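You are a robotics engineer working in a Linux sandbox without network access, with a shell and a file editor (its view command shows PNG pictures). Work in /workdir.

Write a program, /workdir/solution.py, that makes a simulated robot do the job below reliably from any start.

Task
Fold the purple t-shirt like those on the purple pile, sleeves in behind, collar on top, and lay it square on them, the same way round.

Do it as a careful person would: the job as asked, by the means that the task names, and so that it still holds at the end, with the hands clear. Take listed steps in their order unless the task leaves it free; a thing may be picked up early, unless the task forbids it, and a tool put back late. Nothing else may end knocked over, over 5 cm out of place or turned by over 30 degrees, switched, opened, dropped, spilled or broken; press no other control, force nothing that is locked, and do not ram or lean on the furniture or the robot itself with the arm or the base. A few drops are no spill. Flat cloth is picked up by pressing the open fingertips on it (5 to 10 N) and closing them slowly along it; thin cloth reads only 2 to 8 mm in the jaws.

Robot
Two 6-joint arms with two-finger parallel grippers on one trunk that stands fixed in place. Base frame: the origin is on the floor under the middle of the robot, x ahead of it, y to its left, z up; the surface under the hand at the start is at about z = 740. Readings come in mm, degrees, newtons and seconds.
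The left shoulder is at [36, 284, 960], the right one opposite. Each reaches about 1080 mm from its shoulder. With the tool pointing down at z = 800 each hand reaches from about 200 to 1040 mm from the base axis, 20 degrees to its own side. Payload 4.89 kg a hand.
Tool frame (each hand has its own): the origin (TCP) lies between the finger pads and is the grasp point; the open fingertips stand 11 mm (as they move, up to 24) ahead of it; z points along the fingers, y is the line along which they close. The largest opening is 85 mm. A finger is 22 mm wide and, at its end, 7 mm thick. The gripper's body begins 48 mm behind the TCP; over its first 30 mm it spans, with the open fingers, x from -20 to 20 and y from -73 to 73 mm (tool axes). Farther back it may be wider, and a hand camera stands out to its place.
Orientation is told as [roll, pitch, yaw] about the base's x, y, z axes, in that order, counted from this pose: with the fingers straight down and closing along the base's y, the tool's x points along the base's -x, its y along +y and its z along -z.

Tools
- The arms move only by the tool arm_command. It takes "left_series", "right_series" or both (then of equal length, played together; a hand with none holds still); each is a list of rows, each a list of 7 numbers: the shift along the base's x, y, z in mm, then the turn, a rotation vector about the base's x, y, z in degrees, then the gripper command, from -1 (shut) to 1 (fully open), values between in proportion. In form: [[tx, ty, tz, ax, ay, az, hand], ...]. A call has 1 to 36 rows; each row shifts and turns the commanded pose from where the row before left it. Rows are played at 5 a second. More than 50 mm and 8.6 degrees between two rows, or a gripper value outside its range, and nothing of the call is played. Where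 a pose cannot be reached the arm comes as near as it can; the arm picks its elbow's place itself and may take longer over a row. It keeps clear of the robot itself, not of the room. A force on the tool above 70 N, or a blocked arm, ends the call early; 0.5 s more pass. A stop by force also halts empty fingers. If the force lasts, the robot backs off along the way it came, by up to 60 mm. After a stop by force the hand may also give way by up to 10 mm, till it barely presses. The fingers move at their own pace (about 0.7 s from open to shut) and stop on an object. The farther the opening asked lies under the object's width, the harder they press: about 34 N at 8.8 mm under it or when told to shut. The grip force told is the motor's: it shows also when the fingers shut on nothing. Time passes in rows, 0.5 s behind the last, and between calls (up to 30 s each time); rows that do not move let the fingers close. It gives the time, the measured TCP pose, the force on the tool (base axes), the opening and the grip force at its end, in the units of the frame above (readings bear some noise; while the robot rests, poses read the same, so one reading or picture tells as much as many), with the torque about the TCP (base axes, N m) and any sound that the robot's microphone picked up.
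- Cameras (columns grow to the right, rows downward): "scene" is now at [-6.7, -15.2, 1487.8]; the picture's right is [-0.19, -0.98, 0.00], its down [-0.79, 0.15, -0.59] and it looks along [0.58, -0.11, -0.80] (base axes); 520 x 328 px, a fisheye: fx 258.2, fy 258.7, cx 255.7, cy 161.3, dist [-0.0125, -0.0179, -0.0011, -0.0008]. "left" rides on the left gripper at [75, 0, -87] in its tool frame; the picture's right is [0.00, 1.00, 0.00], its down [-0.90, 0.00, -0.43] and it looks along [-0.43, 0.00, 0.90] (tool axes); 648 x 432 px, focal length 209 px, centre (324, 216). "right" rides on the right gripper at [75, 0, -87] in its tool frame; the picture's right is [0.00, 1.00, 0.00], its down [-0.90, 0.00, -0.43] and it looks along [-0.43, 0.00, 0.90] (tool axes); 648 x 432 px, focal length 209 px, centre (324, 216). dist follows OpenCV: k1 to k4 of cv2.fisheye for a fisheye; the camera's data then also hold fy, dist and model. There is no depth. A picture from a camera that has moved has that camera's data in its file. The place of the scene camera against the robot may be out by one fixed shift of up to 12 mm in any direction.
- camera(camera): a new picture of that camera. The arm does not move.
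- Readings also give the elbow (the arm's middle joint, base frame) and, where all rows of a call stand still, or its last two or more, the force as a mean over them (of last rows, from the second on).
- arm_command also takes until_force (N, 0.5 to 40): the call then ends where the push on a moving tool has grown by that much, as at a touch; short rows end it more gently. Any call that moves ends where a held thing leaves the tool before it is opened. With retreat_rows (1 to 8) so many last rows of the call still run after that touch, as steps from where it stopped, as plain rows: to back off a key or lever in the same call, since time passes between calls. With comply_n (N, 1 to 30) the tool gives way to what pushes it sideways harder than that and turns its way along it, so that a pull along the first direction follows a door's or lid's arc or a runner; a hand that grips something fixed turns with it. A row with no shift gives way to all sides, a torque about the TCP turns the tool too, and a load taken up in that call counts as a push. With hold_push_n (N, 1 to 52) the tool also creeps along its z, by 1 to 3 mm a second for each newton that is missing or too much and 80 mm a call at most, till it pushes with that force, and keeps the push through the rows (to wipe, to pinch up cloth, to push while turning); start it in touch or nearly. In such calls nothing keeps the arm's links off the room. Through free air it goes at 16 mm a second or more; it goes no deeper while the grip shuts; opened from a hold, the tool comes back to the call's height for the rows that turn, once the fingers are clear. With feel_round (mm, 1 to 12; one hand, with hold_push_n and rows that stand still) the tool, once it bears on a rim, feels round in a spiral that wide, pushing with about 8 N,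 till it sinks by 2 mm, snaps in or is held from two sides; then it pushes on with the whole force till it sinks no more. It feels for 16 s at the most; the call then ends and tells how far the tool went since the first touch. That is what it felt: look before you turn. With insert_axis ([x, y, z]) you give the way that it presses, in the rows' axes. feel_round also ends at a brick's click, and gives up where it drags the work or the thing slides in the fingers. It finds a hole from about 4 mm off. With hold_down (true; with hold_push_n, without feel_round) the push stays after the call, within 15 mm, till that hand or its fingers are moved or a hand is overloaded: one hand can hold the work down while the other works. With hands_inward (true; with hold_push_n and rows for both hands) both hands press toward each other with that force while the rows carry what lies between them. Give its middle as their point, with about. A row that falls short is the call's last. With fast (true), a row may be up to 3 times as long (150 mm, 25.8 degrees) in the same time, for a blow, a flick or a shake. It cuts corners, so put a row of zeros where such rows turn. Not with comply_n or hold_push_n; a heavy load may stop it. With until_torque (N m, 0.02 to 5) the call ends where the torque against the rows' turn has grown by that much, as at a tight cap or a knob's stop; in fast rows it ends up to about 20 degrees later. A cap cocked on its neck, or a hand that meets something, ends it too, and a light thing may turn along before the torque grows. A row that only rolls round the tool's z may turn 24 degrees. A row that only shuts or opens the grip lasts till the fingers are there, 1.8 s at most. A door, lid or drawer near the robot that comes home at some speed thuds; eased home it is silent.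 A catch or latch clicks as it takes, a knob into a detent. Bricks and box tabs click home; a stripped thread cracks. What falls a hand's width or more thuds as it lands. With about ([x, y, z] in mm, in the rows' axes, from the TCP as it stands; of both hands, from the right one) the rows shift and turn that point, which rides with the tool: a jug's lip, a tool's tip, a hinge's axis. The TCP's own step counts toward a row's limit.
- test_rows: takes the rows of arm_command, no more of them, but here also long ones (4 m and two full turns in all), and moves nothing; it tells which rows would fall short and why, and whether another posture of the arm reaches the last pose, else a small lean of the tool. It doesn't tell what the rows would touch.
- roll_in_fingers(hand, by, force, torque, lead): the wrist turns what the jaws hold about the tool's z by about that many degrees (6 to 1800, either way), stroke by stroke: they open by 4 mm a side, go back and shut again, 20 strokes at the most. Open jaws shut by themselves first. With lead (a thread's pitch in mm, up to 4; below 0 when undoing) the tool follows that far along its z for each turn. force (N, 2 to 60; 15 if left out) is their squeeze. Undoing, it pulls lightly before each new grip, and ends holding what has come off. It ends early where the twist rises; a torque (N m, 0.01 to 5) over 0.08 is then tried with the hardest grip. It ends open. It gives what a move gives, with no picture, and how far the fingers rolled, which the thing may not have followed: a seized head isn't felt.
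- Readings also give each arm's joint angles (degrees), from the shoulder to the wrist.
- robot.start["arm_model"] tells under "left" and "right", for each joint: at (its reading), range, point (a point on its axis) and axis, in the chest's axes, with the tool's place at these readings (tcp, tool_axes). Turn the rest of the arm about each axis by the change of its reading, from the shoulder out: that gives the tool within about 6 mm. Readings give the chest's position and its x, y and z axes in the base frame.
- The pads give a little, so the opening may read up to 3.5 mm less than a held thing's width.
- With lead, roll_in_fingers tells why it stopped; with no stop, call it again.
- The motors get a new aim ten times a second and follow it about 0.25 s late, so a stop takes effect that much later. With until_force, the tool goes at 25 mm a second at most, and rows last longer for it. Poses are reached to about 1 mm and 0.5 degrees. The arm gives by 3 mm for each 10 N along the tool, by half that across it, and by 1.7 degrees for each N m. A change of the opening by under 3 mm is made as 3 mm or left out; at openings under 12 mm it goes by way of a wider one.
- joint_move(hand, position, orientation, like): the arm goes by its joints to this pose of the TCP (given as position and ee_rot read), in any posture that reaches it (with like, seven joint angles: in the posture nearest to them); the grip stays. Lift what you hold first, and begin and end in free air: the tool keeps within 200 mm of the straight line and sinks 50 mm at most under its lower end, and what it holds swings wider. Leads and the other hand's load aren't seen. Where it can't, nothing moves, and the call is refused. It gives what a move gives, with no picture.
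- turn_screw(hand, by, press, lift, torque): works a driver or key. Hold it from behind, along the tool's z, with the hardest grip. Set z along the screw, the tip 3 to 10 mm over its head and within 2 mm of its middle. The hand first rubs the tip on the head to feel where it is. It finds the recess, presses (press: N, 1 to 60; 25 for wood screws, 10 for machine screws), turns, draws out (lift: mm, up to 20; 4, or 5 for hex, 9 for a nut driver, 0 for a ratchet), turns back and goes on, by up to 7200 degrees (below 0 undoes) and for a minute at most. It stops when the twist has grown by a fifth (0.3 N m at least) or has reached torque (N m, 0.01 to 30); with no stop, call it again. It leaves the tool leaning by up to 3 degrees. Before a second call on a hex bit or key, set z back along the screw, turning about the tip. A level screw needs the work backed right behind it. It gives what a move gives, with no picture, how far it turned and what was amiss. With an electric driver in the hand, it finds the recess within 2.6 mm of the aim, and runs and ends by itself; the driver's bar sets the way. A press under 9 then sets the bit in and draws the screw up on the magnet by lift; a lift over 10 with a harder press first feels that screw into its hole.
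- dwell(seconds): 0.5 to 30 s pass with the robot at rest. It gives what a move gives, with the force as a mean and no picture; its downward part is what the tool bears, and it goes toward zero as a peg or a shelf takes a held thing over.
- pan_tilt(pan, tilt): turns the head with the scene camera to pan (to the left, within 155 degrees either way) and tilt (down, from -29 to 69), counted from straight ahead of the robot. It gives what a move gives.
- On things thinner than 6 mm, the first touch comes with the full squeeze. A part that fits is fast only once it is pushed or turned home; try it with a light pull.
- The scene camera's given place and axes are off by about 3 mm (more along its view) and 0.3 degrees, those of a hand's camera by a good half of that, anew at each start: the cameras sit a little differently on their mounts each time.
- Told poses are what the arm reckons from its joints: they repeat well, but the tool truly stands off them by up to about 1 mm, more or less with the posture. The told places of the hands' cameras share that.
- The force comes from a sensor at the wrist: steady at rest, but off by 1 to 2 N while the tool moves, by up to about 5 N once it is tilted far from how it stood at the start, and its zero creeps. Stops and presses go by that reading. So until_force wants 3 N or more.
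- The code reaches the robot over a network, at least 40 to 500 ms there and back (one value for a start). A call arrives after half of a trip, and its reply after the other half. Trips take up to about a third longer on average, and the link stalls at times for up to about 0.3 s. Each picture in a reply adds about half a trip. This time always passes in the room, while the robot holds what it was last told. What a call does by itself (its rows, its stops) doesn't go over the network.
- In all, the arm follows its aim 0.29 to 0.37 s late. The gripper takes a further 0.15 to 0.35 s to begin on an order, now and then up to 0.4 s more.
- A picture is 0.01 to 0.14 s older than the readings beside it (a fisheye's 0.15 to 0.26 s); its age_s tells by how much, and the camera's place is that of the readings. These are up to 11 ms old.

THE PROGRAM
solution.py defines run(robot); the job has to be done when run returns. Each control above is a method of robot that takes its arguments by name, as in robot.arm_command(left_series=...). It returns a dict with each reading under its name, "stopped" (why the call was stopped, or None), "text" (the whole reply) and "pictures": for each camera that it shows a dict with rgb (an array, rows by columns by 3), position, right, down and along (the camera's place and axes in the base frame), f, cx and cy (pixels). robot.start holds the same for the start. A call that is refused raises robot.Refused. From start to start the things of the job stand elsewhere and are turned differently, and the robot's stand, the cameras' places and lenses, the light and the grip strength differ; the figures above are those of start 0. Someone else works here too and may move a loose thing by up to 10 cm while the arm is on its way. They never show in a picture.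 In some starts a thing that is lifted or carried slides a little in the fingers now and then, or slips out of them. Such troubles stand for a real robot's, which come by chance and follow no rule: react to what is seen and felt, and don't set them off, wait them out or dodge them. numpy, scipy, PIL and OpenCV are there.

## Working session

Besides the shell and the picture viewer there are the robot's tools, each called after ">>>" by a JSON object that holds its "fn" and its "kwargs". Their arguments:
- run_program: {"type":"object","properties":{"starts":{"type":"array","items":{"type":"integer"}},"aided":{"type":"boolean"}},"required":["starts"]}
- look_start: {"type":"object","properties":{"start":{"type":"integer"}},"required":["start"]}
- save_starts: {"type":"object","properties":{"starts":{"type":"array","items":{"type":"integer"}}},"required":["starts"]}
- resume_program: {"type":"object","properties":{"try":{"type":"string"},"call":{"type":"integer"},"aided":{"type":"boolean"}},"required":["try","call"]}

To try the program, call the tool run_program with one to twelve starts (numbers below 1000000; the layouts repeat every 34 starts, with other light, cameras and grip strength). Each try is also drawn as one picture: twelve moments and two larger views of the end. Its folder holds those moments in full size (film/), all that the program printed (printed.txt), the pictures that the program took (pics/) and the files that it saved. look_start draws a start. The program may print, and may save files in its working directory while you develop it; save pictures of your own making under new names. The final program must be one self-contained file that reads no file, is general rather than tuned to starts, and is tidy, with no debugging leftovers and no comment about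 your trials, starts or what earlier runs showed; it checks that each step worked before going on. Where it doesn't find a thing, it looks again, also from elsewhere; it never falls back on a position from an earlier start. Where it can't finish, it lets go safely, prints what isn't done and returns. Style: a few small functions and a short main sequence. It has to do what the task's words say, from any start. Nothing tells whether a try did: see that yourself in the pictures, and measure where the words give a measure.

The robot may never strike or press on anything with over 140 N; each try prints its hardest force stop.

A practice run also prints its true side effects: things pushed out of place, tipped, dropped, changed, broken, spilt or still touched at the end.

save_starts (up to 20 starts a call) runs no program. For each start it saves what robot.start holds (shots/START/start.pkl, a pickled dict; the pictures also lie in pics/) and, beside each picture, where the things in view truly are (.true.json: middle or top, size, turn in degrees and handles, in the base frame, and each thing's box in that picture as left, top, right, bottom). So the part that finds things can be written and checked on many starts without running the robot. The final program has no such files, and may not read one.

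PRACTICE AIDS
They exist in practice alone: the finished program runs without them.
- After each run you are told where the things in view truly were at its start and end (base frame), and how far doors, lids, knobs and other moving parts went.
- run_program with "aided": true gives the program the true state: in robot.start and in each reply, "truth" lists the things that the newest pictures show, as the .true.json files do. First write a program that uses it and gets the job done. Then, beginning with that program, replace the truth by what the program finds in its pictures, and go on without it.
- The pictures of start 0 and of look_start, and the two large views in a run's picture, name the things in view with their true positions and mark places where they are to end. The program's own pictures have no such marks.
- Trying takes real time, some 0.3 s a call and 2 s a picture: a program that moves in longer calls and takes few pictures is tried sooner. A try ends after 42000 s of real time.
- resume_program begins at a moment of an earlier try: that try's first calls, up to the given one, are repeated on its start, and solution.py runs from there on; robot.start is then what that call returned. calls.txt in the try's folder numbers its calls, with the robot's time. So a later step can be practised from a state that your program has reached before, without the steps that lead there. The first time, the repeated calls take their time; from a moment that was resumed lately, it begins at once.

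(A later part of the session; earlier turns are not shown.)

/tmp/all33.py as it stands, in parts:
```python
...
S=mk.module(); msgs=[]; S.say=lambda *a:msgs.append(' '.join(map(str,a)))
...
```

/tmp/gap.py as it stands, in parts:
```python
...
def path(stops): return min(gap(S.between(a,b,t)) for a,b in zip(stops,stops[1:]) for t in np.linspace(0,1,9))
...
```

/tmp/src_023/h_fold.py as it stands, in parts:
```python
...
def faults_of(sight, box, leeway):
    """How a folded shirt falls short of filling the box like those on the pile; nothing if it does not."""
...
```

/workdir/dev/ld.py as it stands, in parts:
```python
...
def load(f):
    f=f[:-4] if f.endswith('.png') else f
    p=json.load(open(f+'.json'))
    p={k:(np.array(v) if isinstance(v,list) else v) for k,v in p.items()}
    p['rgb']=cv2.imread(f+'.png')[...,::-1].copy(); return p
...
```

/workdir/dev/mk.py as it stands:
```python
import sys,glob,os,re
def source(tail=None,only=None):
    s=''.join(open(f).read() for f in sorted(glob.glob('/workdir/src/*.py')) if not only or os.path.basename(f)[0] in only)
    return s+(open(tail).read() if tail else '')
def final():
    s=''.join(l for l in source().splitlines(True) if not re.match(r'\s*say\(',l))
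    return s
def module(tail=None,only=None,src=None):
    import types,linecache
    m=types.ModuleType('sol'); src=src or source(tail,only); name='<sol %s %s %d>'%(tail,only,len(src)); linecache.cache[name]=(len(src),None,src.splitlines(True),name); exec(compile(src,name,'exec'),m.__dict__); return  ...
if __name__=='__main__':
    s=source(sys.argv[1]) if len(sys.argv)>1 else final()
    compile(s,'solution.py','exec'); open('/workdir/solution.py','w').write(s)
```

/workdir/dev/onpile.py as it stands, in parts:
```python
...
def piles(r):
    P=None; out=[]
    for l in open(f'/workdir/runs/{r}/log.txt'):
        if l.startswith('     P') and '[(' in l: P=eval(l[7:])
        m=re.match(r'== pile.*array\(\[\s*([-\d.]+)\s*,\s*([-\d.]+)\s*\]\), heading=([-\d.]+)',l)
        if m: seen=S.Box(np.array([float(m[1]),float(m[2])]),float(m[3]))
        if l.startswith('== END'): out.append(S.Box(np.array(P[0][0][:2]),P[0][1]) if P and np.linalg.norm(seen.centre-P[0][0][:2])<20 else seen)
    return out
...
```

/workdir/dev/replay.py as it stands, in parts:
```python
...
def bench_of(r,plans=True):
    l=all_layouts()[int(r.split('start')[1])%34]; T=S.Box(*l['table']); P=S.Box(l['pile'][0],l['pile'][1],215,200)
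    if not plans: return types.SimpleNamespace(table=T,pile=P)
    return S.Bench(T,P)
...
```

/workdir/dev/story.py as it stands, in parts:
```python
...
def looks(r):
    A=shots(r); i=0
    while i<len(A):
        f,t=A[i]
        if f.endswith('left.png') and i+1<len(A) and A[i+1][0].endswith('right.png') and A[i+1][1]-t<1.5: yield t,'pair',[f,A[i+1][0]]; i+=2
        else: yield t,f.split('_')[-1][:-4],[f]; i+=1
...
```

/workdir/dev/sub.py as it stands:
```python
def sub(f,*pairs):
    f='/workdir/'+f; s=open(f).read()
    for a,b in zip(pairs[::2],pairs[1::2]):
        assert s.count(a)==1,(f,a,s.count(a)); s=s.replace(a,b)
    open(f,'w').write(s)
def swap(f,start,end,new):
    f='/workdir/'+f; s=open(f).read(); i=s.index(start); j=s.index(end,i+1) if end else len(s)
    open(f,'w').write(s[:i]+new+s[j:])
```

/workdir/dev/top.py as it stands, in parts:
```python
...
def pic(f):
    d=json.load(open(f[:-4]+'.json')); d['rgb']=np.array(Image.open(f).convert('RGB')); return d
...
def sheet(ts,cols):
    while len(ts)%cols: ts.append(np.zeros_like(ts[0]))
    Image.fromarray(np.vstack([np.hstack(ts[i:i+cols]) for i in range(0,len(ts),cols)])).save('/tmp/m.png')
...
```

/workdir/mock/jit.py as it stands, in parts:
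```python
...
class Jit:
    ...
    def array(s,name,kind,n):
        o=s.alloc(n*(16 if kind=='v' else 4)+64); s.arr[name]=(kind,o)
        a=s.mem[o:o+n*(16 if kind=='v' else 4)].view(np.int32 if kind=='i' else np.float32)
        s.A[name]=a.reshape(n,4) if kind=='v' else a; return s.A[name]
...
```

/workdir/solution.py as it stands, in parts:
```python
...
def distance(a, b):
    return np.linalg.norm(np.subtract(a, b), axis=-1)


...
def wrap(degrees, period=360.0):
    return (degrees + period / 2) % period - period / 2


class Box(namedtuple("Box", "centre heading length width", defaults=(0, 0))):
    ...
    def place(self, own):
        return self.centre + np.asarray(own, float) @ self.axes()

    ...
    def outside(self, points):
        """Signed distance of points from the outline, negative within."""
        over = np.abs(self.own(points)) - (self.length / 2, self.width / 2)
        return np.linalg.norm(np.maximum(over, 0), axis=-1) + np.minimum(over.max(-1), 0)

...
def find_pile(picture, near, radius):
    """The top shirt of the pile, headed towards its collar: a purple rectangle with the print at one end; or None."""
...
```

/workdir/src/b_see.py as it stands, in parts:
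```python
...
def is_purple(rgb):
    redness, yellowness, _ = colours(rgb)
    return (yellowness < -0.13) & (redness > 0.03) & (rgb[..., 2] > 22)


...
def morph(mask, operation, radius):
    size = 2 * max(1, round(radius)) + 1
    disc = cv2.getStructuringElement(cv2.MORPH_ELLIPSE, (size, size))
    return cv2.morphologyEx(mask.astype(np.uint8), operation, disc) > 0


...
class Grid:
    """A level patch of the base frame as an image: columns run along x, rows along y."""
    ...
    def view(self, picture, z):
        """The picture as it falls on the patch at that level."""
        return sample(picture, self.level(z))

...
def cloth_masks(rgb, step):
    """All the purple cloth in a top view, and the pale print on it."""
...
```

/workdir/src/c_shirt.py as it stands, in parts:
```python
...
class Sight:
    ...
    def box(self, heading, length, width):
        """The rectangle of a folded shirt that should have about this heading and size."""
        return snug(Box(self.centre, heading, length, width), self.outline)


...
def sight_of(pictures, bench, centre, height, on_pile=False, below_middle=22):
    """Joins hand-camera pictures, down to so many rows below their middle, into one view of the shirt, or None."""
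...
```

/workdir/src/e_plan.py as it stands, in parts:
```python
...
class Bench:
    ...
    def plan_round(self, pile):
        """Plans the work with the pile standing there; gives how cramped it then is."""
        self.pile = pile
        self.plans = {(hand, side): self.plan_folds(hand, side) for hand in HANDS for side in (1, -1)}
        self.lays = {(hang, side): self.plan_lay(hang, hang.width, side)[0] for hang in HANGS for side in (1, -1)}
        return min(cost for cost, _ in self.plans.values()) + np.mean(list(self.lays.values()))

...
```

View /tmp/m.png

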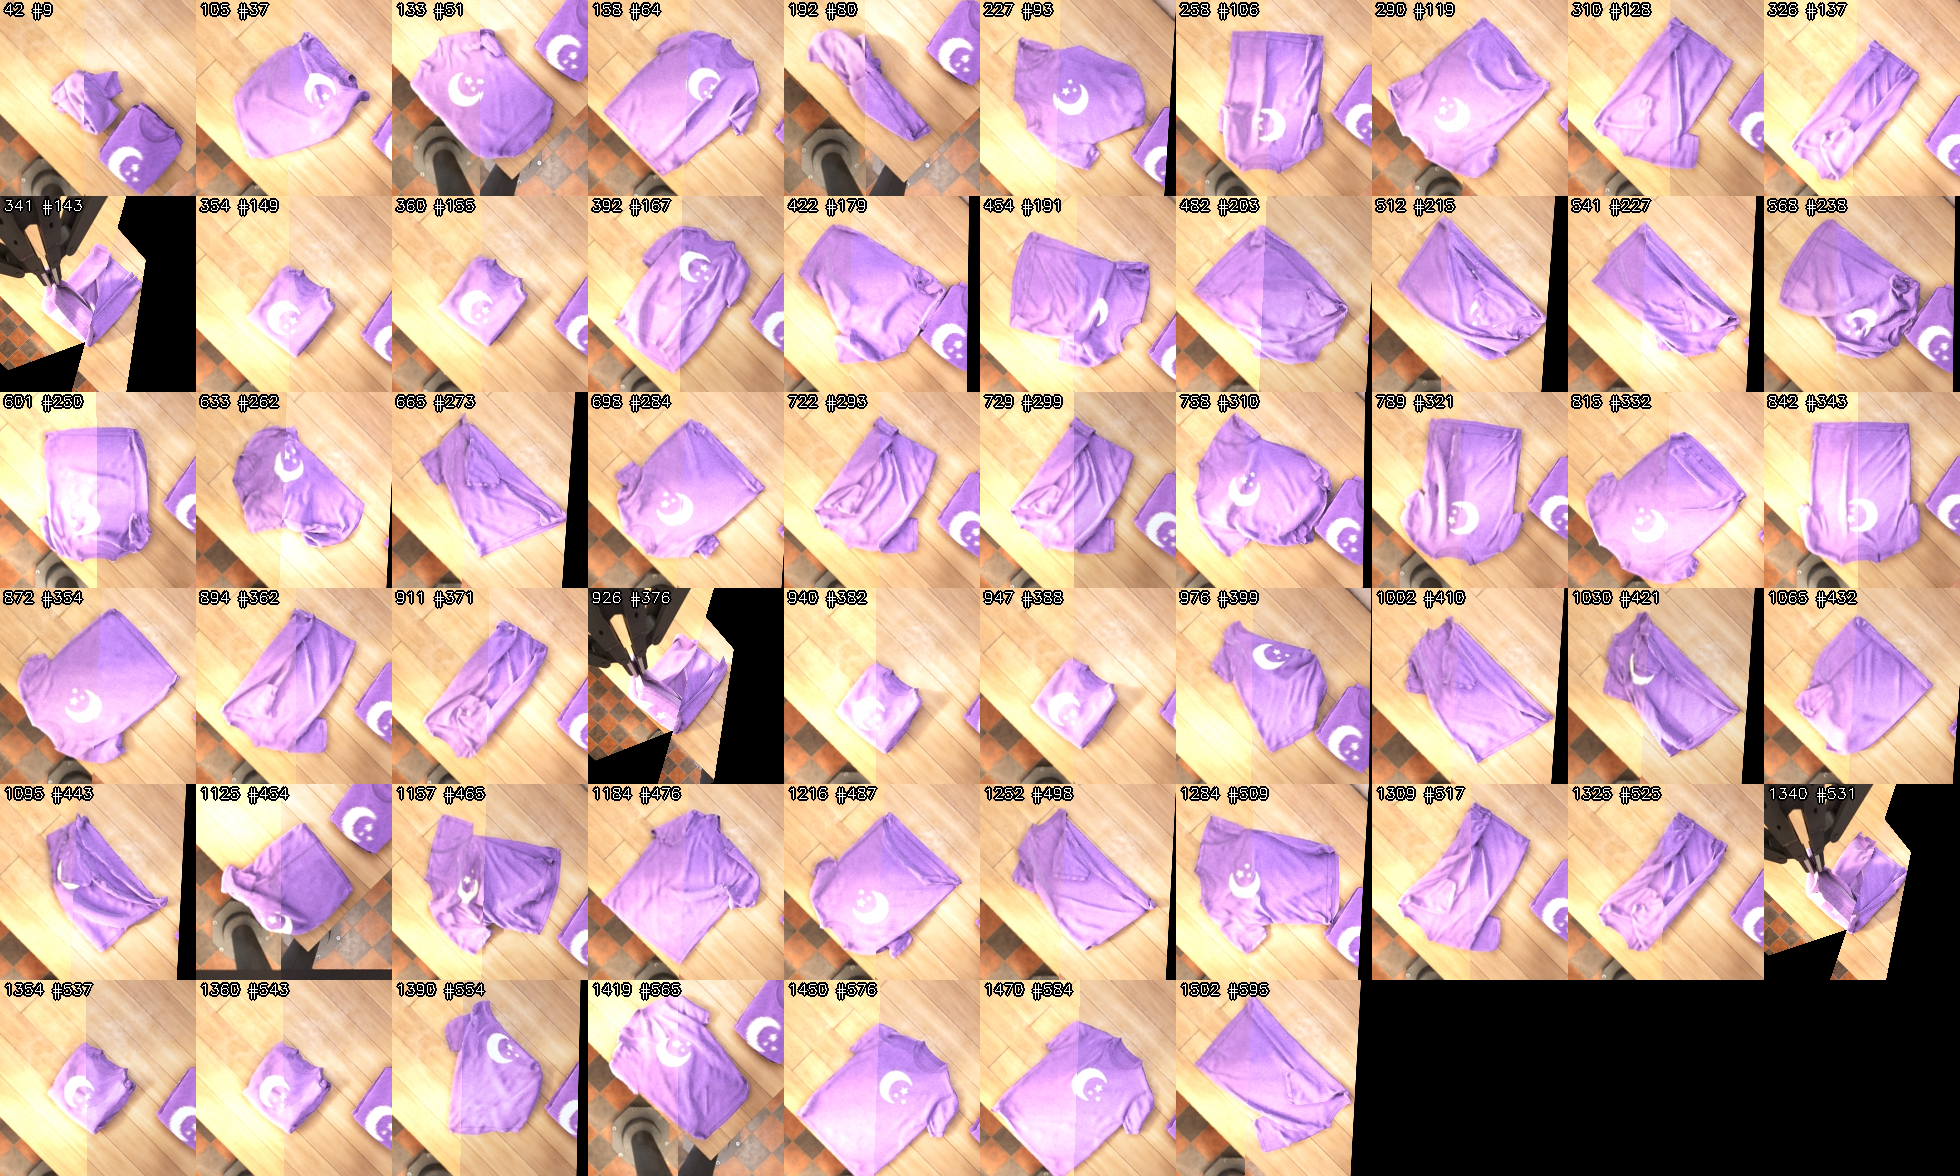

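View /tmp/ends39.png

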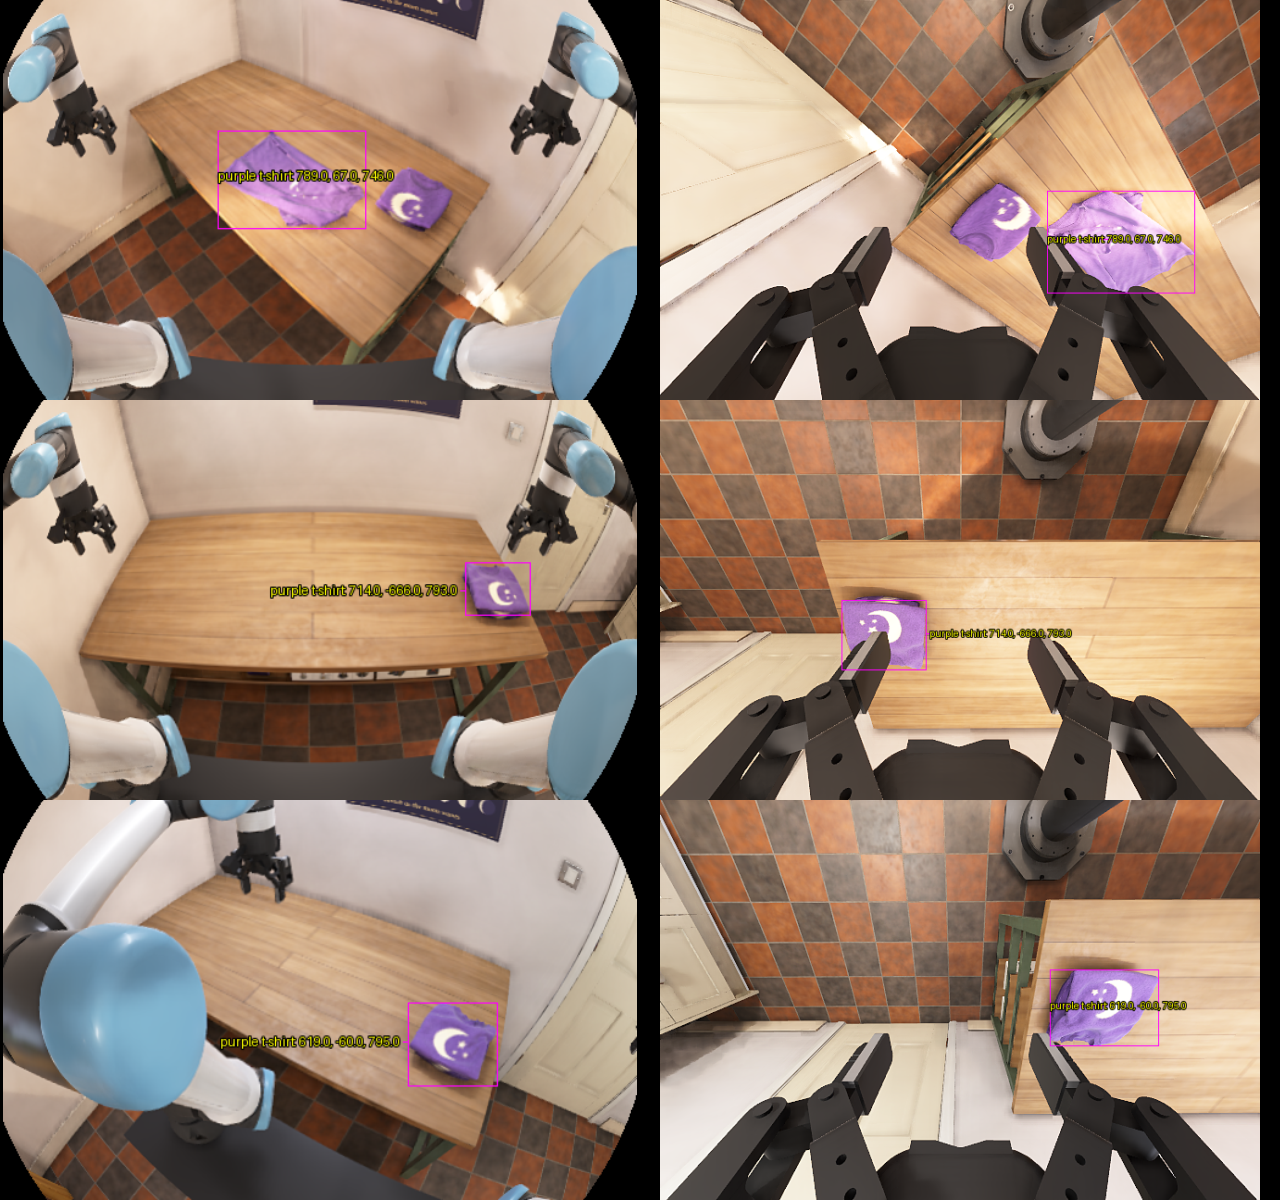

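```bash
cd /workdir; cat src/b_see.py | sed -n '/^def is_purple/,/^def find_table/p'; sed -n 1,45p src/h_fold.py; cat > /tmp/r443.py <<'E'
import sys; sys.path[:0]=['/tmp','/workdir/dev','/workdir/mock','/workdir']
from all33 import *
from replay import bench_of
r='039_start443'; b=bench_of(r); b.plan_round(b.park); print(b.park); ts=[]
for n in (149,382,537):
    fs=[glob.glob(f'/workdir/runs/{r}/pics/%03d_*.png'%k)[0] for k in (n,n+1)]; ps=[top.pic(f) for f in fs]
    c=np.mean([p['position'][:2] for p in ps],0); s=S.sight_of(ps,b,c,14); s=S.sight_of(ps,b,s.centre,14)
    kb=s.box(-38,*S.PACKET_SIZE); msgs.clear(); print(n,kb,'chest',s.chest,S.faults_of(s,kb),msgs,S.PACKET_SIZE)
    for p,f in zip(ps,fs):
        s1=S.sight_of([p],b,s.centre,14); msgs.clear(); print('   single',bool(s1.chest),S.faults_of(s1,kb),msgs)
        g=S.Grid(s.centre,170,2.5); rgb=g.view(p,755); cl,pr=S.cloth_masks(rgb,2.5)
        m=np.uint8(np.dstack([cl*120+pr*135,pr*255,S.is_purple(rgb)*255]))
        ts+=[view(f,kb,754,400),cv2.resize(np.ascontiguousarray(m.transpose(1,0,2)[::-1,::-1]),(400,400),interpolation=0)]
top.sheet(ts,4)
E
rm -f /tmp/m.png; python3 /tmp/r443.py
```

```text
def is_purple(rgb):
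    redness, yellowness, _ = colours(rgb)
    return (yellowness < -0.13) & (redness > 0.03) & (rgb[..., 2] > 22)


def is_pale(rgb, cloth, most_yellow=0.2):
    """Where the picture is nearly white, judged against the cloth in the same light."""
    redness, yellowness, brightness = colours(rgb)
    usual = np.median(brightness[cloth])
    return ((redness < np.median(redness[cloth]) - 0.15) & (yellowness < most_yellow)
            & (brightness > min(usual + 0.4, (usual + np.log(261)) / 2)))


def morph(mask, operation, radius):
    size = 2 * max(1, round(radius)) + 1
    disc = cv2.getStructuringElement(cv2.MORPH_ELLIPSE, (size, size))
    return cv2.morphologyEx(mask.astype(np.uint8), operation, disc) > 0


def blobs(mask, least):
    """The connected parts of a mask that have at least so many pixels, the largest first."""
    count, labels, stats, _ = cv2.connectedComponentsWithStats(mask.astype(np.uint8))
    order = sorted(range(1, count), key=lambda i: -stats[i, cv2.CC_STAT_AREA])
    return [labels == i for i in order if stats[i, cv2.CC_STAT_AREA] >= least]


class Grid:
    """A level patch of the base frame as an image: columns run along x, rows along y."""

    def __init__(self, centre, half_size, step):
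        self.step = step
        self.origin = np.asarray(centre, float) - half_size
        ticks = np.arange(0, 2 * half_size, step, dtype=np.float32)
        self.points = np.stack(np.meshgrid(ticks, ticks), -1) + self.origin.astype(np.float32)

    def level(self, z):
        return np.dstack([self.points, np.full(self.points.shape[:2], z, np.float32)])

    def view(self, picture, z):
        """The picture as it falls on the patch at that level."""
        return sample(picture, self.level(z))

    def outline(self, mask):
        contours, _ = cv2.findContours(mask.astype(np.uint8), cv2.RETR_EXTERNAL, cv2.CHAIN_APPROX_NONE)
        return max(contours, key=len)[:, 0] * self.step + self.origin

    def area(self, mask):
        return mask.sum() * self.step ** 2


def cloth_masks(rgb, step):
    """All the purple cloth in a top view, and the pale print on it."""
    purple = morph(is_purple(rgb), cv2.MORPH_OPEN, 1)
    if not purple.any():
        return purple, purple
    pale = morph(is_pale(rgb, purple) & ~purple & morph(purple, cv2.MORPH_CLOSE, 36 / step), cv2.MORPH_OPEN, 1)
    return morph(purple | pale, cv2.MORPH_CLOSE, 1), pale


def crease_mask(rgb, plain):
    """Where the plain cloth in a top view is clearly lighter or darker than close by."""
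    brightness = np.log(rgb.astype(np.float32).mean(-1) + 6)
    inner = morph(plain, cv2.MORPH_ERODE, 3).astype(np.float32)
    fine, coarse = (cv2.GaussianBlur(brightness * inner, (0, 0), blur) / (cv2.GaussianBlur(inner, (0, 0), blur) + 1e-6)
                    for blur in (1.2, 4))
    return (np.abs(fine - coarse) > 0.035) & (inner > 0)


def table_mask(grid, picture):
    """The shirts in a picture, and all that adjoins them and has the colour of the wood beside them."""
    rgb = cv2.GaussianBlur(grid.view(picture, TABLE_Z), (0, 0), 0.8)
    cloth = morph(is_purple(rgb), cv2.MORPH_OPEN, 3) & (distance(grid.points, 0) < 1200)
    beside = morph(cloth, cv2.MORPH_DILATE, 12) & ~morph(cloth, cv2.MORPH_DILATE, 4) & (rgb[..., 0] > 30)
    if beside.sum() < 200:
        return np.zeros_like(cloth)
    redness, yellowness, _ = colours(rgb)
    red, yellow = np.median(redness[beside]), np.median(yellowness[beside])
    wood = morph((np.abs(redness - red) < 0.09) & (np.abs(yellowness - yellow) < 0.3 * yellow), cv2.MORPH_OPEN, 4)
    return sum((part for part in blobs(wood, 300) if (part & beside).any()), cloth)


def find_table(pictures):


# ---------------------------------------------------------------- folding

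NECK_LINE, HEM_LINE = 108, 119  # from the shirt's middle to the pinches for the first side
STRIP_SIZE = (460.0, 207.0)     # of the shirt with both sides folded in
OVERLAP = 12                    # by how much the collar is laid beyond the hem
SHOULDER_SLANT = 30             # of the jaws that hold the strip's shoulders; mirrored, it tips the collar over
SPLAY = 7                       # by how much those hands lean apart, so that a camera can pass between them


def side_grips(sight, frame, side, deeper):
    """The pinches at the shoulder's and the hem's end of a side's fold line, and that side's faults (1 is much)."""
    neck_part, hem_part = stretch((430, -30), (500, 125), side), stretch((-5, 60), (130, 180), side)
    neck, hem = sight.settle(frame, NECK, 20), sight.settle(frame, hem_part, 5)
    print_shift = neck.own(sight.chest.place(MOON)) - MOON
    line = NECK_LINE * side + 0.3 * print_shift[1]
    shoulder = neck.place((sight.edge(neck, 0, line) - 17, line))
    corner = hem.place((-sight.edge(hem, 180, -HEM_LINE * side), HEM_LINE * side))
    lenience = np.interp(sight.area, [145000, 160000], [1, 2.5])  # cloth that covers so much has no deep creases
    faults = np.array([(1 - sight.follows(neck, neck_part)) / 0.35,
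                       (1 - sight.follows(hem, hem_part)) / 0.4,
                       distance(neck.own(corner), (0, HEM_LINE * side)) / 35,
                       *np.abs(print_shift) / (14, 22),
                       sight.creases(Box(frame.place((280, 65 * side)), frame.heading, 200, 130)) / 0.05 / lenience,
                       sight.creases(Box(frame.place((250, 0)), frame.heading, 260, 240)) / 0.2 / lenience])
    say("side", side, faults.round(2))
    return (Grip(shoulder, neck.axes()[1], 28), scoop(corner, hem.axes()[0], 48 + deeper, 2)), faults


def fold_line(bench, sight, frame, leeway, deeper):
    """The side that is best fit for folding, and the hands' grips on it, the shoulder's first; None if neither is."""
    found = []
    for side in (1, -1) if sight.chest and sight.area > 115000 else ():
        ends, faults = side_grips(sight, frame, side, deeper)
        for hands in (HANDS, HANDS[::-1]):
            grips = dict(zip(hands, ends))
            spots = spots_of(grips).values()
            drawback = bench.drawback(hands[0], [side]) / max(1, len(bench.hangs) / 5)
            awkward = pair_strain(*spots) + bench.near_wall(*spots) / 2 + drawback
            if faults.max() < 1.15 * leeway and awkward < TOO_AWKWARD:
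                found.append((awkward + 10 * faults.mean(), side, grips))
    return min(found, key=lambda entry: entry[0])[1:] if found else None


Box(centre=array([ 701., -353.]), heading=-39.0, length=215, width=200)
149 Box(centre=array([763.,  20.]), heading=-34.66048475476283, length=222.24847739288128, width=218.6485947495189) chest Box(centre=array([522., 271.]), heading=315.08477311840386, length=0, width=0) [] ['faults: moon [-46.  15.] turn -10 out 14 creases 0.018'] (230.0, 207.0)
   single False ['its print is not on top'] []
   single True [] ['faults: moon [-46.  13.] turn 14 out 14 creases 0.025']
382 Box(centre=array([714.,  68.]), heading=-34.50926101932371, length=216.26908630322797, width=218.27511972683948) chest None ['its print is not on top'] [] (230.0, 207.0)
   single False ['its print is not on top'] []
   single True [] ['faults: moon [-49.  27.] turn -14 out 13 creases 0.053']
537 Box(centre=array([766.,   9.]), heading=-40.04711395802889, length=216.57564807436734, width=234.0433271288695) chest Box(centre=array([450.,  32.]), heading=3.3660586387826923, length=0, width=0) ['it lies askew'] ['faults: moon [-38.  20.] turn 43 out 13 creases 0.062'] (230.0, 207.0)
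   single True ['it lies askew'] ['faults: moon [-41.  14.] turn 163 out 5 creases 0.019']
   single True [] ['faults: moon [-46.  26.] turn -6 out 13 creases 0.085']
```

View /tmp/m.png

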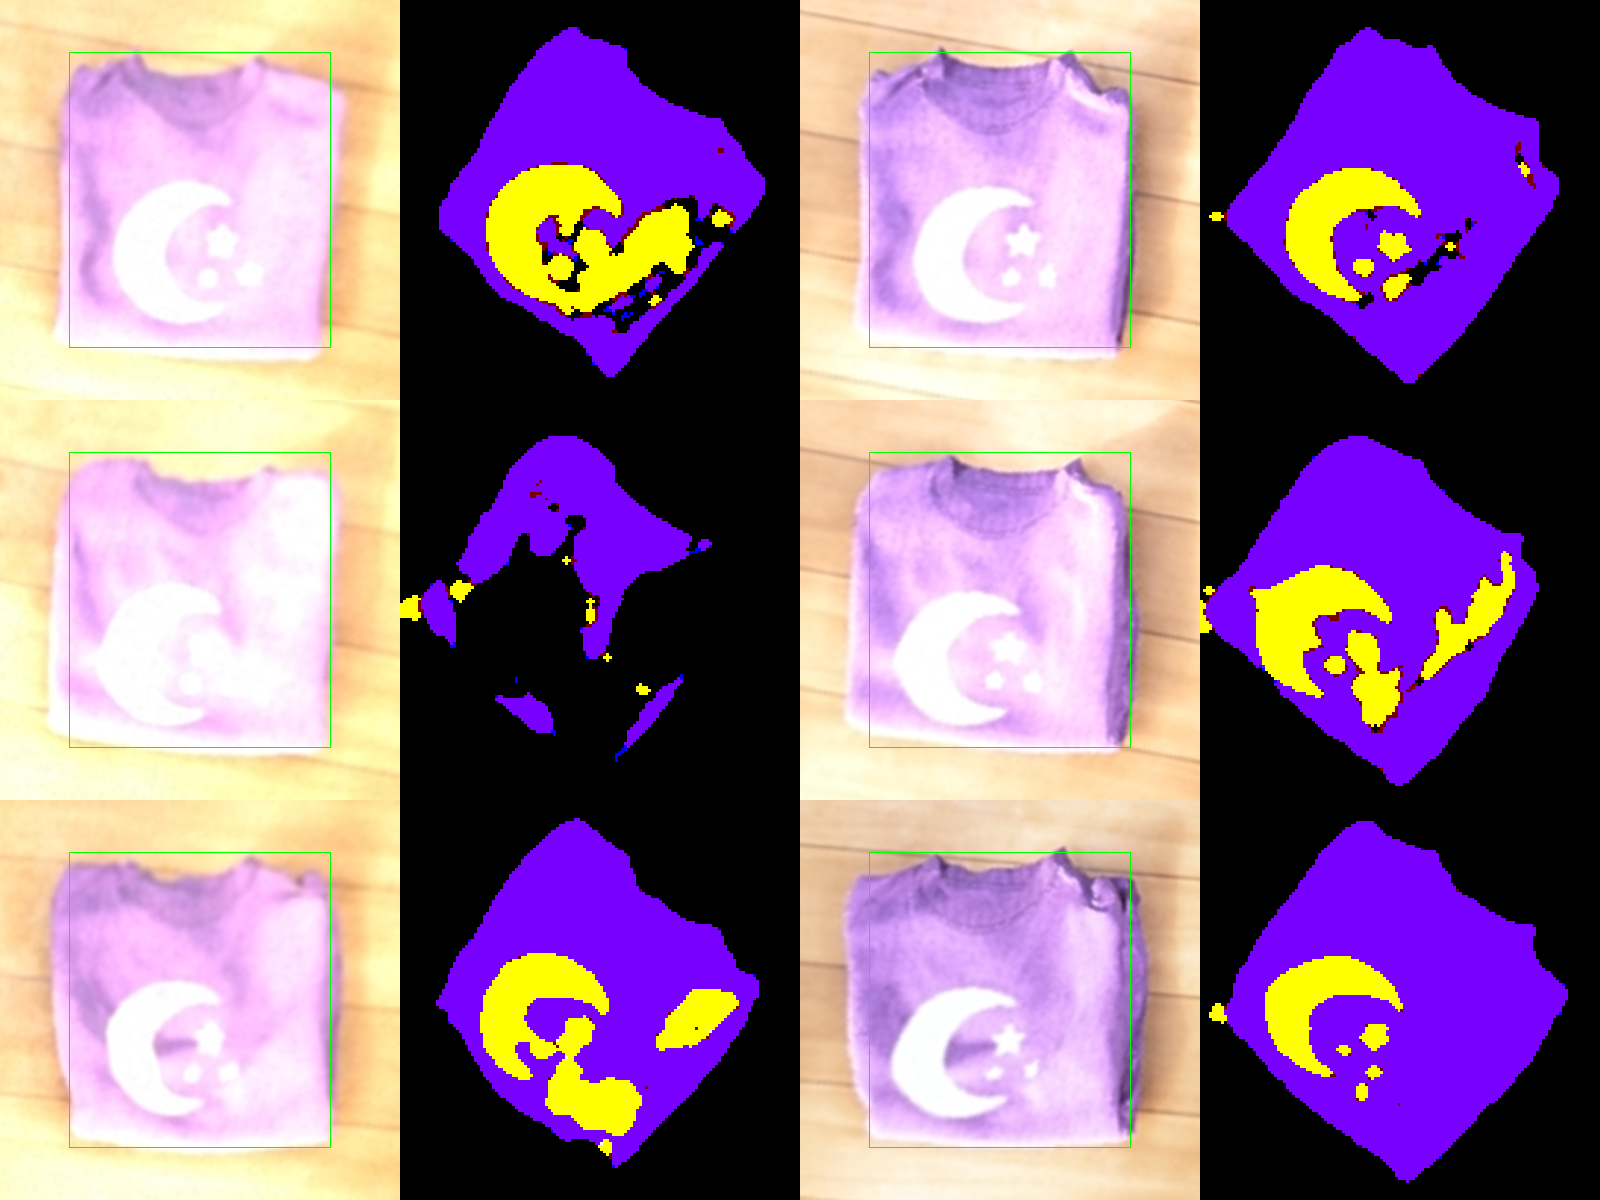

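```bash
cd /workdir; printf 'def run(robot):\n    pass\n' > solution.py; sed -n '/^def colours/,/^def is_purple/p' src/b_see.py; grep -n "is_purple\|cloth_masks" src/*.py; grep -n PATIENCE src/*.py
```

```text
def colours(rgb):
    """Redness, yellowness and brightness as logarithms; the first two hardly change with the light."""
    red, green, blue = np.moveaxis(np.log(rgb.astype(np.float32) + 6), -1, 0)
    return red - green, green - blue, green


def is_purple(rgb):
src/b_see.py:33:def is_purple(rgb):
src/b_see.py:83:def cloth_masks(rgb, step):
src/b_see.py:85:    purple = morph(is_purple(rgb), cv2.MORPH_OPEN, 1)
src/b_see.py:104:    cloth = morph(is_purple(rgb), cv2.MORPH_OPEN, 3) & (distance(grid.points, 0) < 1200)
src/b_see.py:132:    cloth, pale = cloth_masks(grid.view(picture, TABLE_Z + PILE_HEIGHT), grid.step)
src/c_shirt.py:167:        its_cloth, its_print = cloth_masks(rgb, grid.step)
src/c_shirt.py:168:        its_creases = crease_mask(rgb, is_purple(rgb) & its_cloth & ~its_print)
src/f_steps.py:49:        cloth, _ = cloth_masks(grid.view(picture, TABLE_Z + 15), grid.step)
src/f_steps.py:83:    purple = is_purple(picture["rgb"])
src/i_pile.py:139:    profile = np.minimum.accumulate(morph(is_purple(sample(picture, screen)), cv2.MORPH_CLOSE, 8)).sum(0)
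src/a_head.py:24:PATIENCE = 1500.0               # seconds after which no new attempt is begun
src/d_arms.py:179:        return np.interp(self.reply["clock"], [0.8 * PATIENCE, PATIENCE], [1, 1.6])
src/j_main.py:53:    while arms.reply["clock"] < PATIENCE:
```

>>> {"fn": "resume_program", "kwargs": {"try": "039_start443", "call": 1}}

```text
start 443: the program ran to its end; ended at 1 s after 0 calls; force stops 0; side effects: none; picture: runs/040_start443/film.png
truly, at the start (base frame, mm): purple t-shirt middle [687.0, 4.0, 766.0], its own corners (two of the hem, then the upper outer ends) [[655.0, 100.0, 742.0], [661.0, -66.0, 742.0], [688.0, -64.0, 756.0], [722.0, 74.0, 741.0]], the middle of its top edge [721.0, -116.0, 748.0], 20% lying open; folded purple t-shirt middle [526.0, -178.0, 771.0], turned -129.0 degrees; folded purple t-shirt middle [541.0, -180.0, 750.0], turned -131.0 degrees
truly, at the end (base frame, mm): purple t-shirt middle [687.0, 4.0, 766.0], its own corners (two of the hem, then the upper outer ends) [[655.0, 100.0, 742.0], [661.0, -66.0, 742.0], [688.0, -64.0, 756.0], [722.0, 74.0, 741.0]], the middle of its top edge [721.0, -116.0, 748.0], 20% lying open; folded purple t-shirt middle [526.0, -178.0, 771.0], turned -129.0 degrees; folded purple t-shirt middle [541.0, -180.0, 750.0], turned -131.0 degrees
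```

```bash
cd /workdir; cp dev/sol_039.py solution.py
```

```text
(no output)
```

```bash
cd /workdir; cat > /tmp/ed41.py <<'E'
import sys; sys.path.insert(0,'/tmp')
from sub import sub
sub('b_see.py','''def is_pale(''','''def is_bleached(rgb):
    """Where glare leaves no more of the purple than a pink tinge, unless that is only blur from cloth close by."""
    red_and_blue = np.minimum(rgb[..., 0], rgb[..., 2]).astype(np.float32)
    tinge = red_and_blue - rgb[..., 1]
    return (red_and_blue > 240) & (tinge > np.maximum(4, 0.45 * cv2.dilate(tinge, np.ones((5, 5)))))


def is_pale(''')
sub('b_see.py','purple = morph(is_purple(rgb), cv2.MORPH_OPEN, 1)','purple = morph(is_purple(rgb) | is_bleached(rgb), cv2.MORPH_OPEN, 1)')
E
python3 /tmp/ed41.py; sed -i "s/^r='039_start443'; b=bench_of(r); b.plan_round(b.park); print(b.park)/r='039_start443'; b=bench_of(r,False); b.pile=S.Box(np.array([701.,-353.]),-39,215,200)/" /tmp/r443.py; rm -f /tmp/m.png; python3 /tmp/r443.py; nproc; awk '$2>325 && $2<362' runs/039_start443/calls.txt | tr '\n' ';'
```

```text
149 Box(centre=array([762.,  22.]), heading=-36.3890355033895, length=226.28122309573104, width=220.6205711320578) chest Box(centre=array([471., 201.]), heading=331.360410469103, length=0, width=0) [] ['faults: moon [-43.  12.] turn 8 out 10 creases 0.014'] (230.0, 207.0)
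   single True [] ['faults: moon [-42.  11.] turn 5 out 5 creases 0.012']
   single True [] ['faults: moon [-43.  10.] turn -4 out 11 creases 0.022']
382 Box(centre=array([714.,  70.]), heading=-37.06922403053142, length=218.03111117999566, width=224.9888271134452) chest Box(centre=array([447., 294.]), heading=324.0091728178449, length=0, width=0) [] ['faults: moon [-47.  23.] turn 1 out 8 creases 0.033'] (230.0, 207.0)
   single True [] ['faults: moon [-45.  23.] turn 1 out 4 creases 0.0']
   single True [] ['faults: moon [-48.  21.] turn -7 out 8 creases 0.04']
537 Box(centre=array([765.,  10.]), heading=-41.700486877911814, length=217.73935100510735, width=236.26064654430638) chest Box(centre=array([550., 274.]), heading=-48.55830417681011, length=0, width=0) [] ['faults: moon [-39.  18.] turn -7 out 15 creases 0.058'] (230.0, 207.0)
   single True [] ['faults: moon [-39.  18.] turn -8 out 5 creases 0.02']
   single True [] ['faults: moon [-46.  25.] turn -3 out 15 creases 0.082']
2
111 325.9 s arm_command;112 326.0 s camera;113 326.2 s camera;114 331.1 s arm_command;115 337.5 s arm_command;116 340.8 s arm_command;117 340.9 s camera;118 341.2 s camera;119 344.2 s arm_command;120 345.6 s arm_command;121 348.1 s arm_command;122 354.2 s arm_command;123 354.3 s camera;124 354.6 s camera;125 356.9 s arm_command;126 357.8 s arm_command;127 358.0 s camera;128 359.7 s arm_command;129 359.8 s camera;130 360.0 s camera;
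```

View /tmp/m.png

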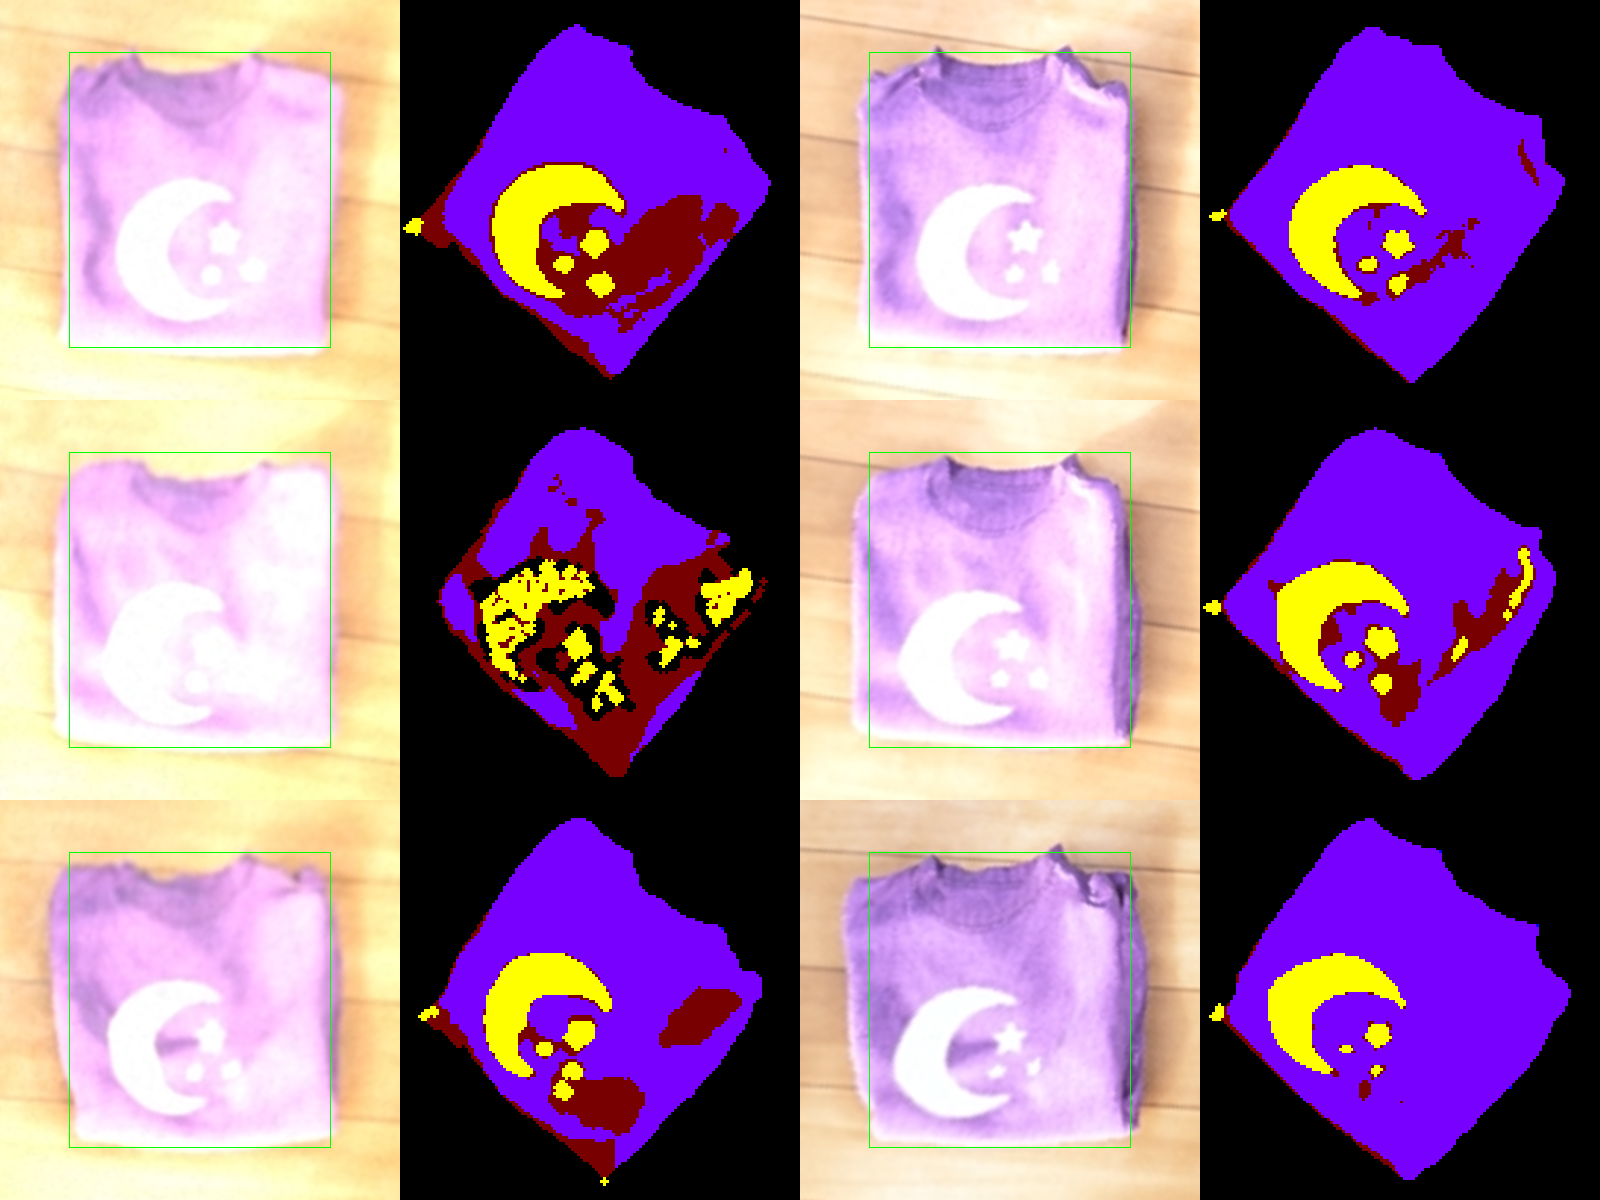

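```bash
cd /workdir; python3 dev/mk.py; cp solution.py dev/sol_041.py; cat > /tmp/reg41.py <<'E'
import sys,glob,os,pickle,types; sys.path[:0]=['/tmp','/workdir/dev','/workdir/mock','/workdir']
import top,numpy as np,cv2
import sol_039 as O, sol_041 as N
from story import looks
from replay import bench_of
from multiprocessing import Pool
cv2.setNumThreads(1)
def one(r):
    b=bench_of(r,False); n=same=0; worst=np.zeros(4); gain=lost=0; piles=[0]; loc=[0]
    for t,k,fs in looks(r):
        ps=[top.pic(f) for f in fs]; c=np.mean([p['position'][:2] for p in ps],0)
        if k=='right':
            a,z=(M.find_pile(ps[0],c,250) for M in (O,N))
            if a and z: piles.append(max(O.distance(a.centre,z.centre),abs(a.heading-z.heading))); b.pile=a
            elif a or z: piles.append(999)
        if k=='scene':
            g=O.Grid((800,0),900,5.); v=g.view(ps[0],756); a,z=(M.cloth_masks(v,5.)[0]&(b.table.outside(g.points)<0) for M in (O,N)); loc.append((a^z).sum()*25)
        if k!='pair': continue
        a,z=(M.sight_of(ps,b,c,6) for M in (O,N))
        if not a or not z: assert bool(a)==bool(z); continue
        n+=1; same+=a.area==z.area
        d=[abs(a.area-z.area)/a.area*100, O.cKDTree(a.outline).query(z.outline)[0].max(),0,0]
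        if a.chest and z.chest: d[2:]=O.distance(a.chest.place(O.MOON),z.chest.place(O.MOON)),abs(O.wrap(a.chest.heading-z.chest.heading))
        gain+=bool(z.chest and not a.chest); lost+=bool(a.chest and not z.chest); worst=np.maximum(worst,d)
    return f'{r} looks {n} identical {same} worst area% {worst[0]:.1f} outline {worst[1]:.0f} moon {worst[2]:.1f} turn {worst[3]:.0f} print gained {gain} lost {lost} pile {max(piles):.1f} scene mm2 {max(loc)}'
def start(f):
    st=pickle.load(open(f,'rb')); out=0
    for p in st['pictures'].values():
        a,z=(M.find_pile(p,np.array([600.,0]),800) for M in (O,N))
        out=max(out,max(O.distance(a.centre,z.centre),abs(a.heading-z.heading)) if a and z else 999*bool(a or z))
    return f.split('/')[-2],round(float(out),1)
if __name__=='__main__':
    P=Pool(2)
    for t in P.imap_unordered(one,sorted((os.path.basename(d) for d in glob.glob('/workdir/runs/039_*')),key=lambda r:r[-3:]!='443')): print(t,flush=True)
    R=P.map(start,glob.glob('/workdir/shots/*/start.pkl')); print(len(R),'starts; changed:',[r for r in R if r[1]>0])
E
time timeout 400 python3 /tmp/reg41.py
```

```text
039_start439 looks 29 identical 29 worst area% 0.0 outline 0 moon 0.3 turn 1 print gained 0 lost 0 pile 0.0 scene mm2 0
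039_start443 looks 57 identical 0 worst area% 24.5 outline 36 moon 8.4 turn 21 print gained 10 lost 1 pile 0.1 scene mm2 6700
039_start436 looks 20 identical 20 worst area% 0.0 outline 0 moon 0.6 turn 1 print gained 1 lost 0 pile 0.3 scene mm2 0
039_start446 looks 11 identical 11 worst area% 0.0 outline 0 moon 0.1 turn 0 print gained 0 lost 0 pile 0.0 scene mm2 0
039_start444 looks 11 identical 11 worst area% 0.0 outline 0 moon 7.2 turn 13 print gained 0 lost 0 pile 0.0 scene mm2 0
039_start458 looks 9 identical 8 worst area% 0.0 outline 1 moon 0.3 turn 2 print gained 0 lost 0 pile 0.0 scene mm2 0
039_start437 looks 9 identical 9 worst area% 0.0 outline 0 moon 0.1 turn 0 print gained 0 lost 0 pile 0.0 scene mm2 0
039_start442 looks 8 identical 7 worst area% 0.0 outline 1 moon 0.5 turn 2 print gained 0 lost 0 pile 0.0 scene mm2 0
039_start438 looks 8 identical 8 worst area% 0.0 outline 0 moon 0.0 turn 0 print gained 0 lost 0 pile 0.0 scene mm2 0
039_start445 looks 9 identical 9 worst area% 0.0 outline 0 moon 0.4 turn 1 print gained 0 lost 0 pile 0.1 scene mm2 0
039_start440 looks 8 identical 8 worst area% 0.0 outline 0 moon 0.3 turn 1 print gained 0 lost 0 pile 0.0 scene mm2 0
039_start441 looks 8 identical 8 worst area% 0.0 outline 0 moon 0.1 turn 1 print gained 0 lost 0 pile 0.0 scene mm2 0
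36 starts; changed: [('9', 0.4)]
real	1m36.437s
user	2m54.588s
sys	0m8.247s
```

```bash
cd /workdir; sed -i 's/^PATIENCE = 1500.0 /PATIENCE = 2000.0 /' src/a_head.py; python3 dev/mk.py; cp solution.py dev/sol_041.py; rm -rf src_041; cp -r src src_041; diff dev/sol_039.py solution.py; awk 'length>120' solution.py
```

```text
24c24
< PATIENCE = 1500.0               # seconds after which no new attempt is begun
---
> PATIENCE = 2000.0               # seconds after which no new attempt is begun
137a138,144
> def is_bleached(rgb):
>     """Where glare leaves no more of the purple than a pink tinge, unless that is only blur from cloth close by."""
>     red_and_blue = np.minimum(rgb[..., 0], rgb[..., 2]).astype(np.float32)
>     tinge = red_and_blue - rgb[..., 1]
>     return (red_and_blue > 240) & (tinge > np.maximum(4, 0.45 * cv2.dilate(tinge, np.ones((5, 5)))))
> 
> 
185c192
<     purple = morph(is_purple(rgb), cv2.MORPH_OPEN, 1)
---
>     purple = morph(is_purple(rgb) | is_bleached(rgb), cv2.MORPH_OPEN, 1)
```

>>> {"fn": "run_program", "kwargs": {"starts": [447]}}

```text
start 447: the program ran to its end; ended at 270 s after 103 calls; force stops 0; side effects: none; picture: runs/041_start447/film.png
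truly, at the start (base frame, mm): purple t-shirt middle [498.0, 50.0, 766.0], its own corners (two of the hem, then the upper outer ends) [[411.0, 100.0, 742.0], [525.0, -21.0, 742.0], [544.0, -1.0, 756.0], [478.0, 125.0, 741.0]], the middle of its top edge [603.0, -18.0, 748.0], 20% lying open; folded purple t-shirt middle [550.0, -241.0, 771.0], turned -91.0 degrees; folded purple t-shirt middle [559.0, -239.0, 750.0], turned -94.0 degrees
truly, at the end (base frame, mm): purple t-shirt middle [548.0, -240.0, 795.0], its own corners (two of the hem, then the upper outer ends) [[648.0, -203.0, 786.0], [614.0, -329.0, 784.0], [570.0, -228.0, 787.0], [558.0, -279.0, 795.0]], the middle of its top edge [647.0, -249.0, 784.0], 26% lying open
```

```bash
cd /workdir; cmp solution.py dev/sol_041.py && echo same; grep -n "say(\|open(\|truth\|imwrite" solution.py; rm -f /tmp/m.png; python3 /tmp/all33.py 041_start447 2>&1 | cut -c1-250; python3 - <<'E'
import cv2,numpy as np
a=cv2.imread('/tmp/m.png')[:245,:980]; b=cv2.imread('/workdir/runs/041_start447/film.png')[600:]
cv2.imwrite('/tmp/e447.png',np.vstack([cv2.resize(a,(1280,320),interpolation=cv2.INTER_CUBIC),b]))
E
```

```text
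same
447 t 265 #124 packet 217 x 202 hd 52 pile -3 on pile 220 x 212 off [-4.  3.] h 40 moon [-44.  -3.] turn 0 out 6 creases 0.035 []
```

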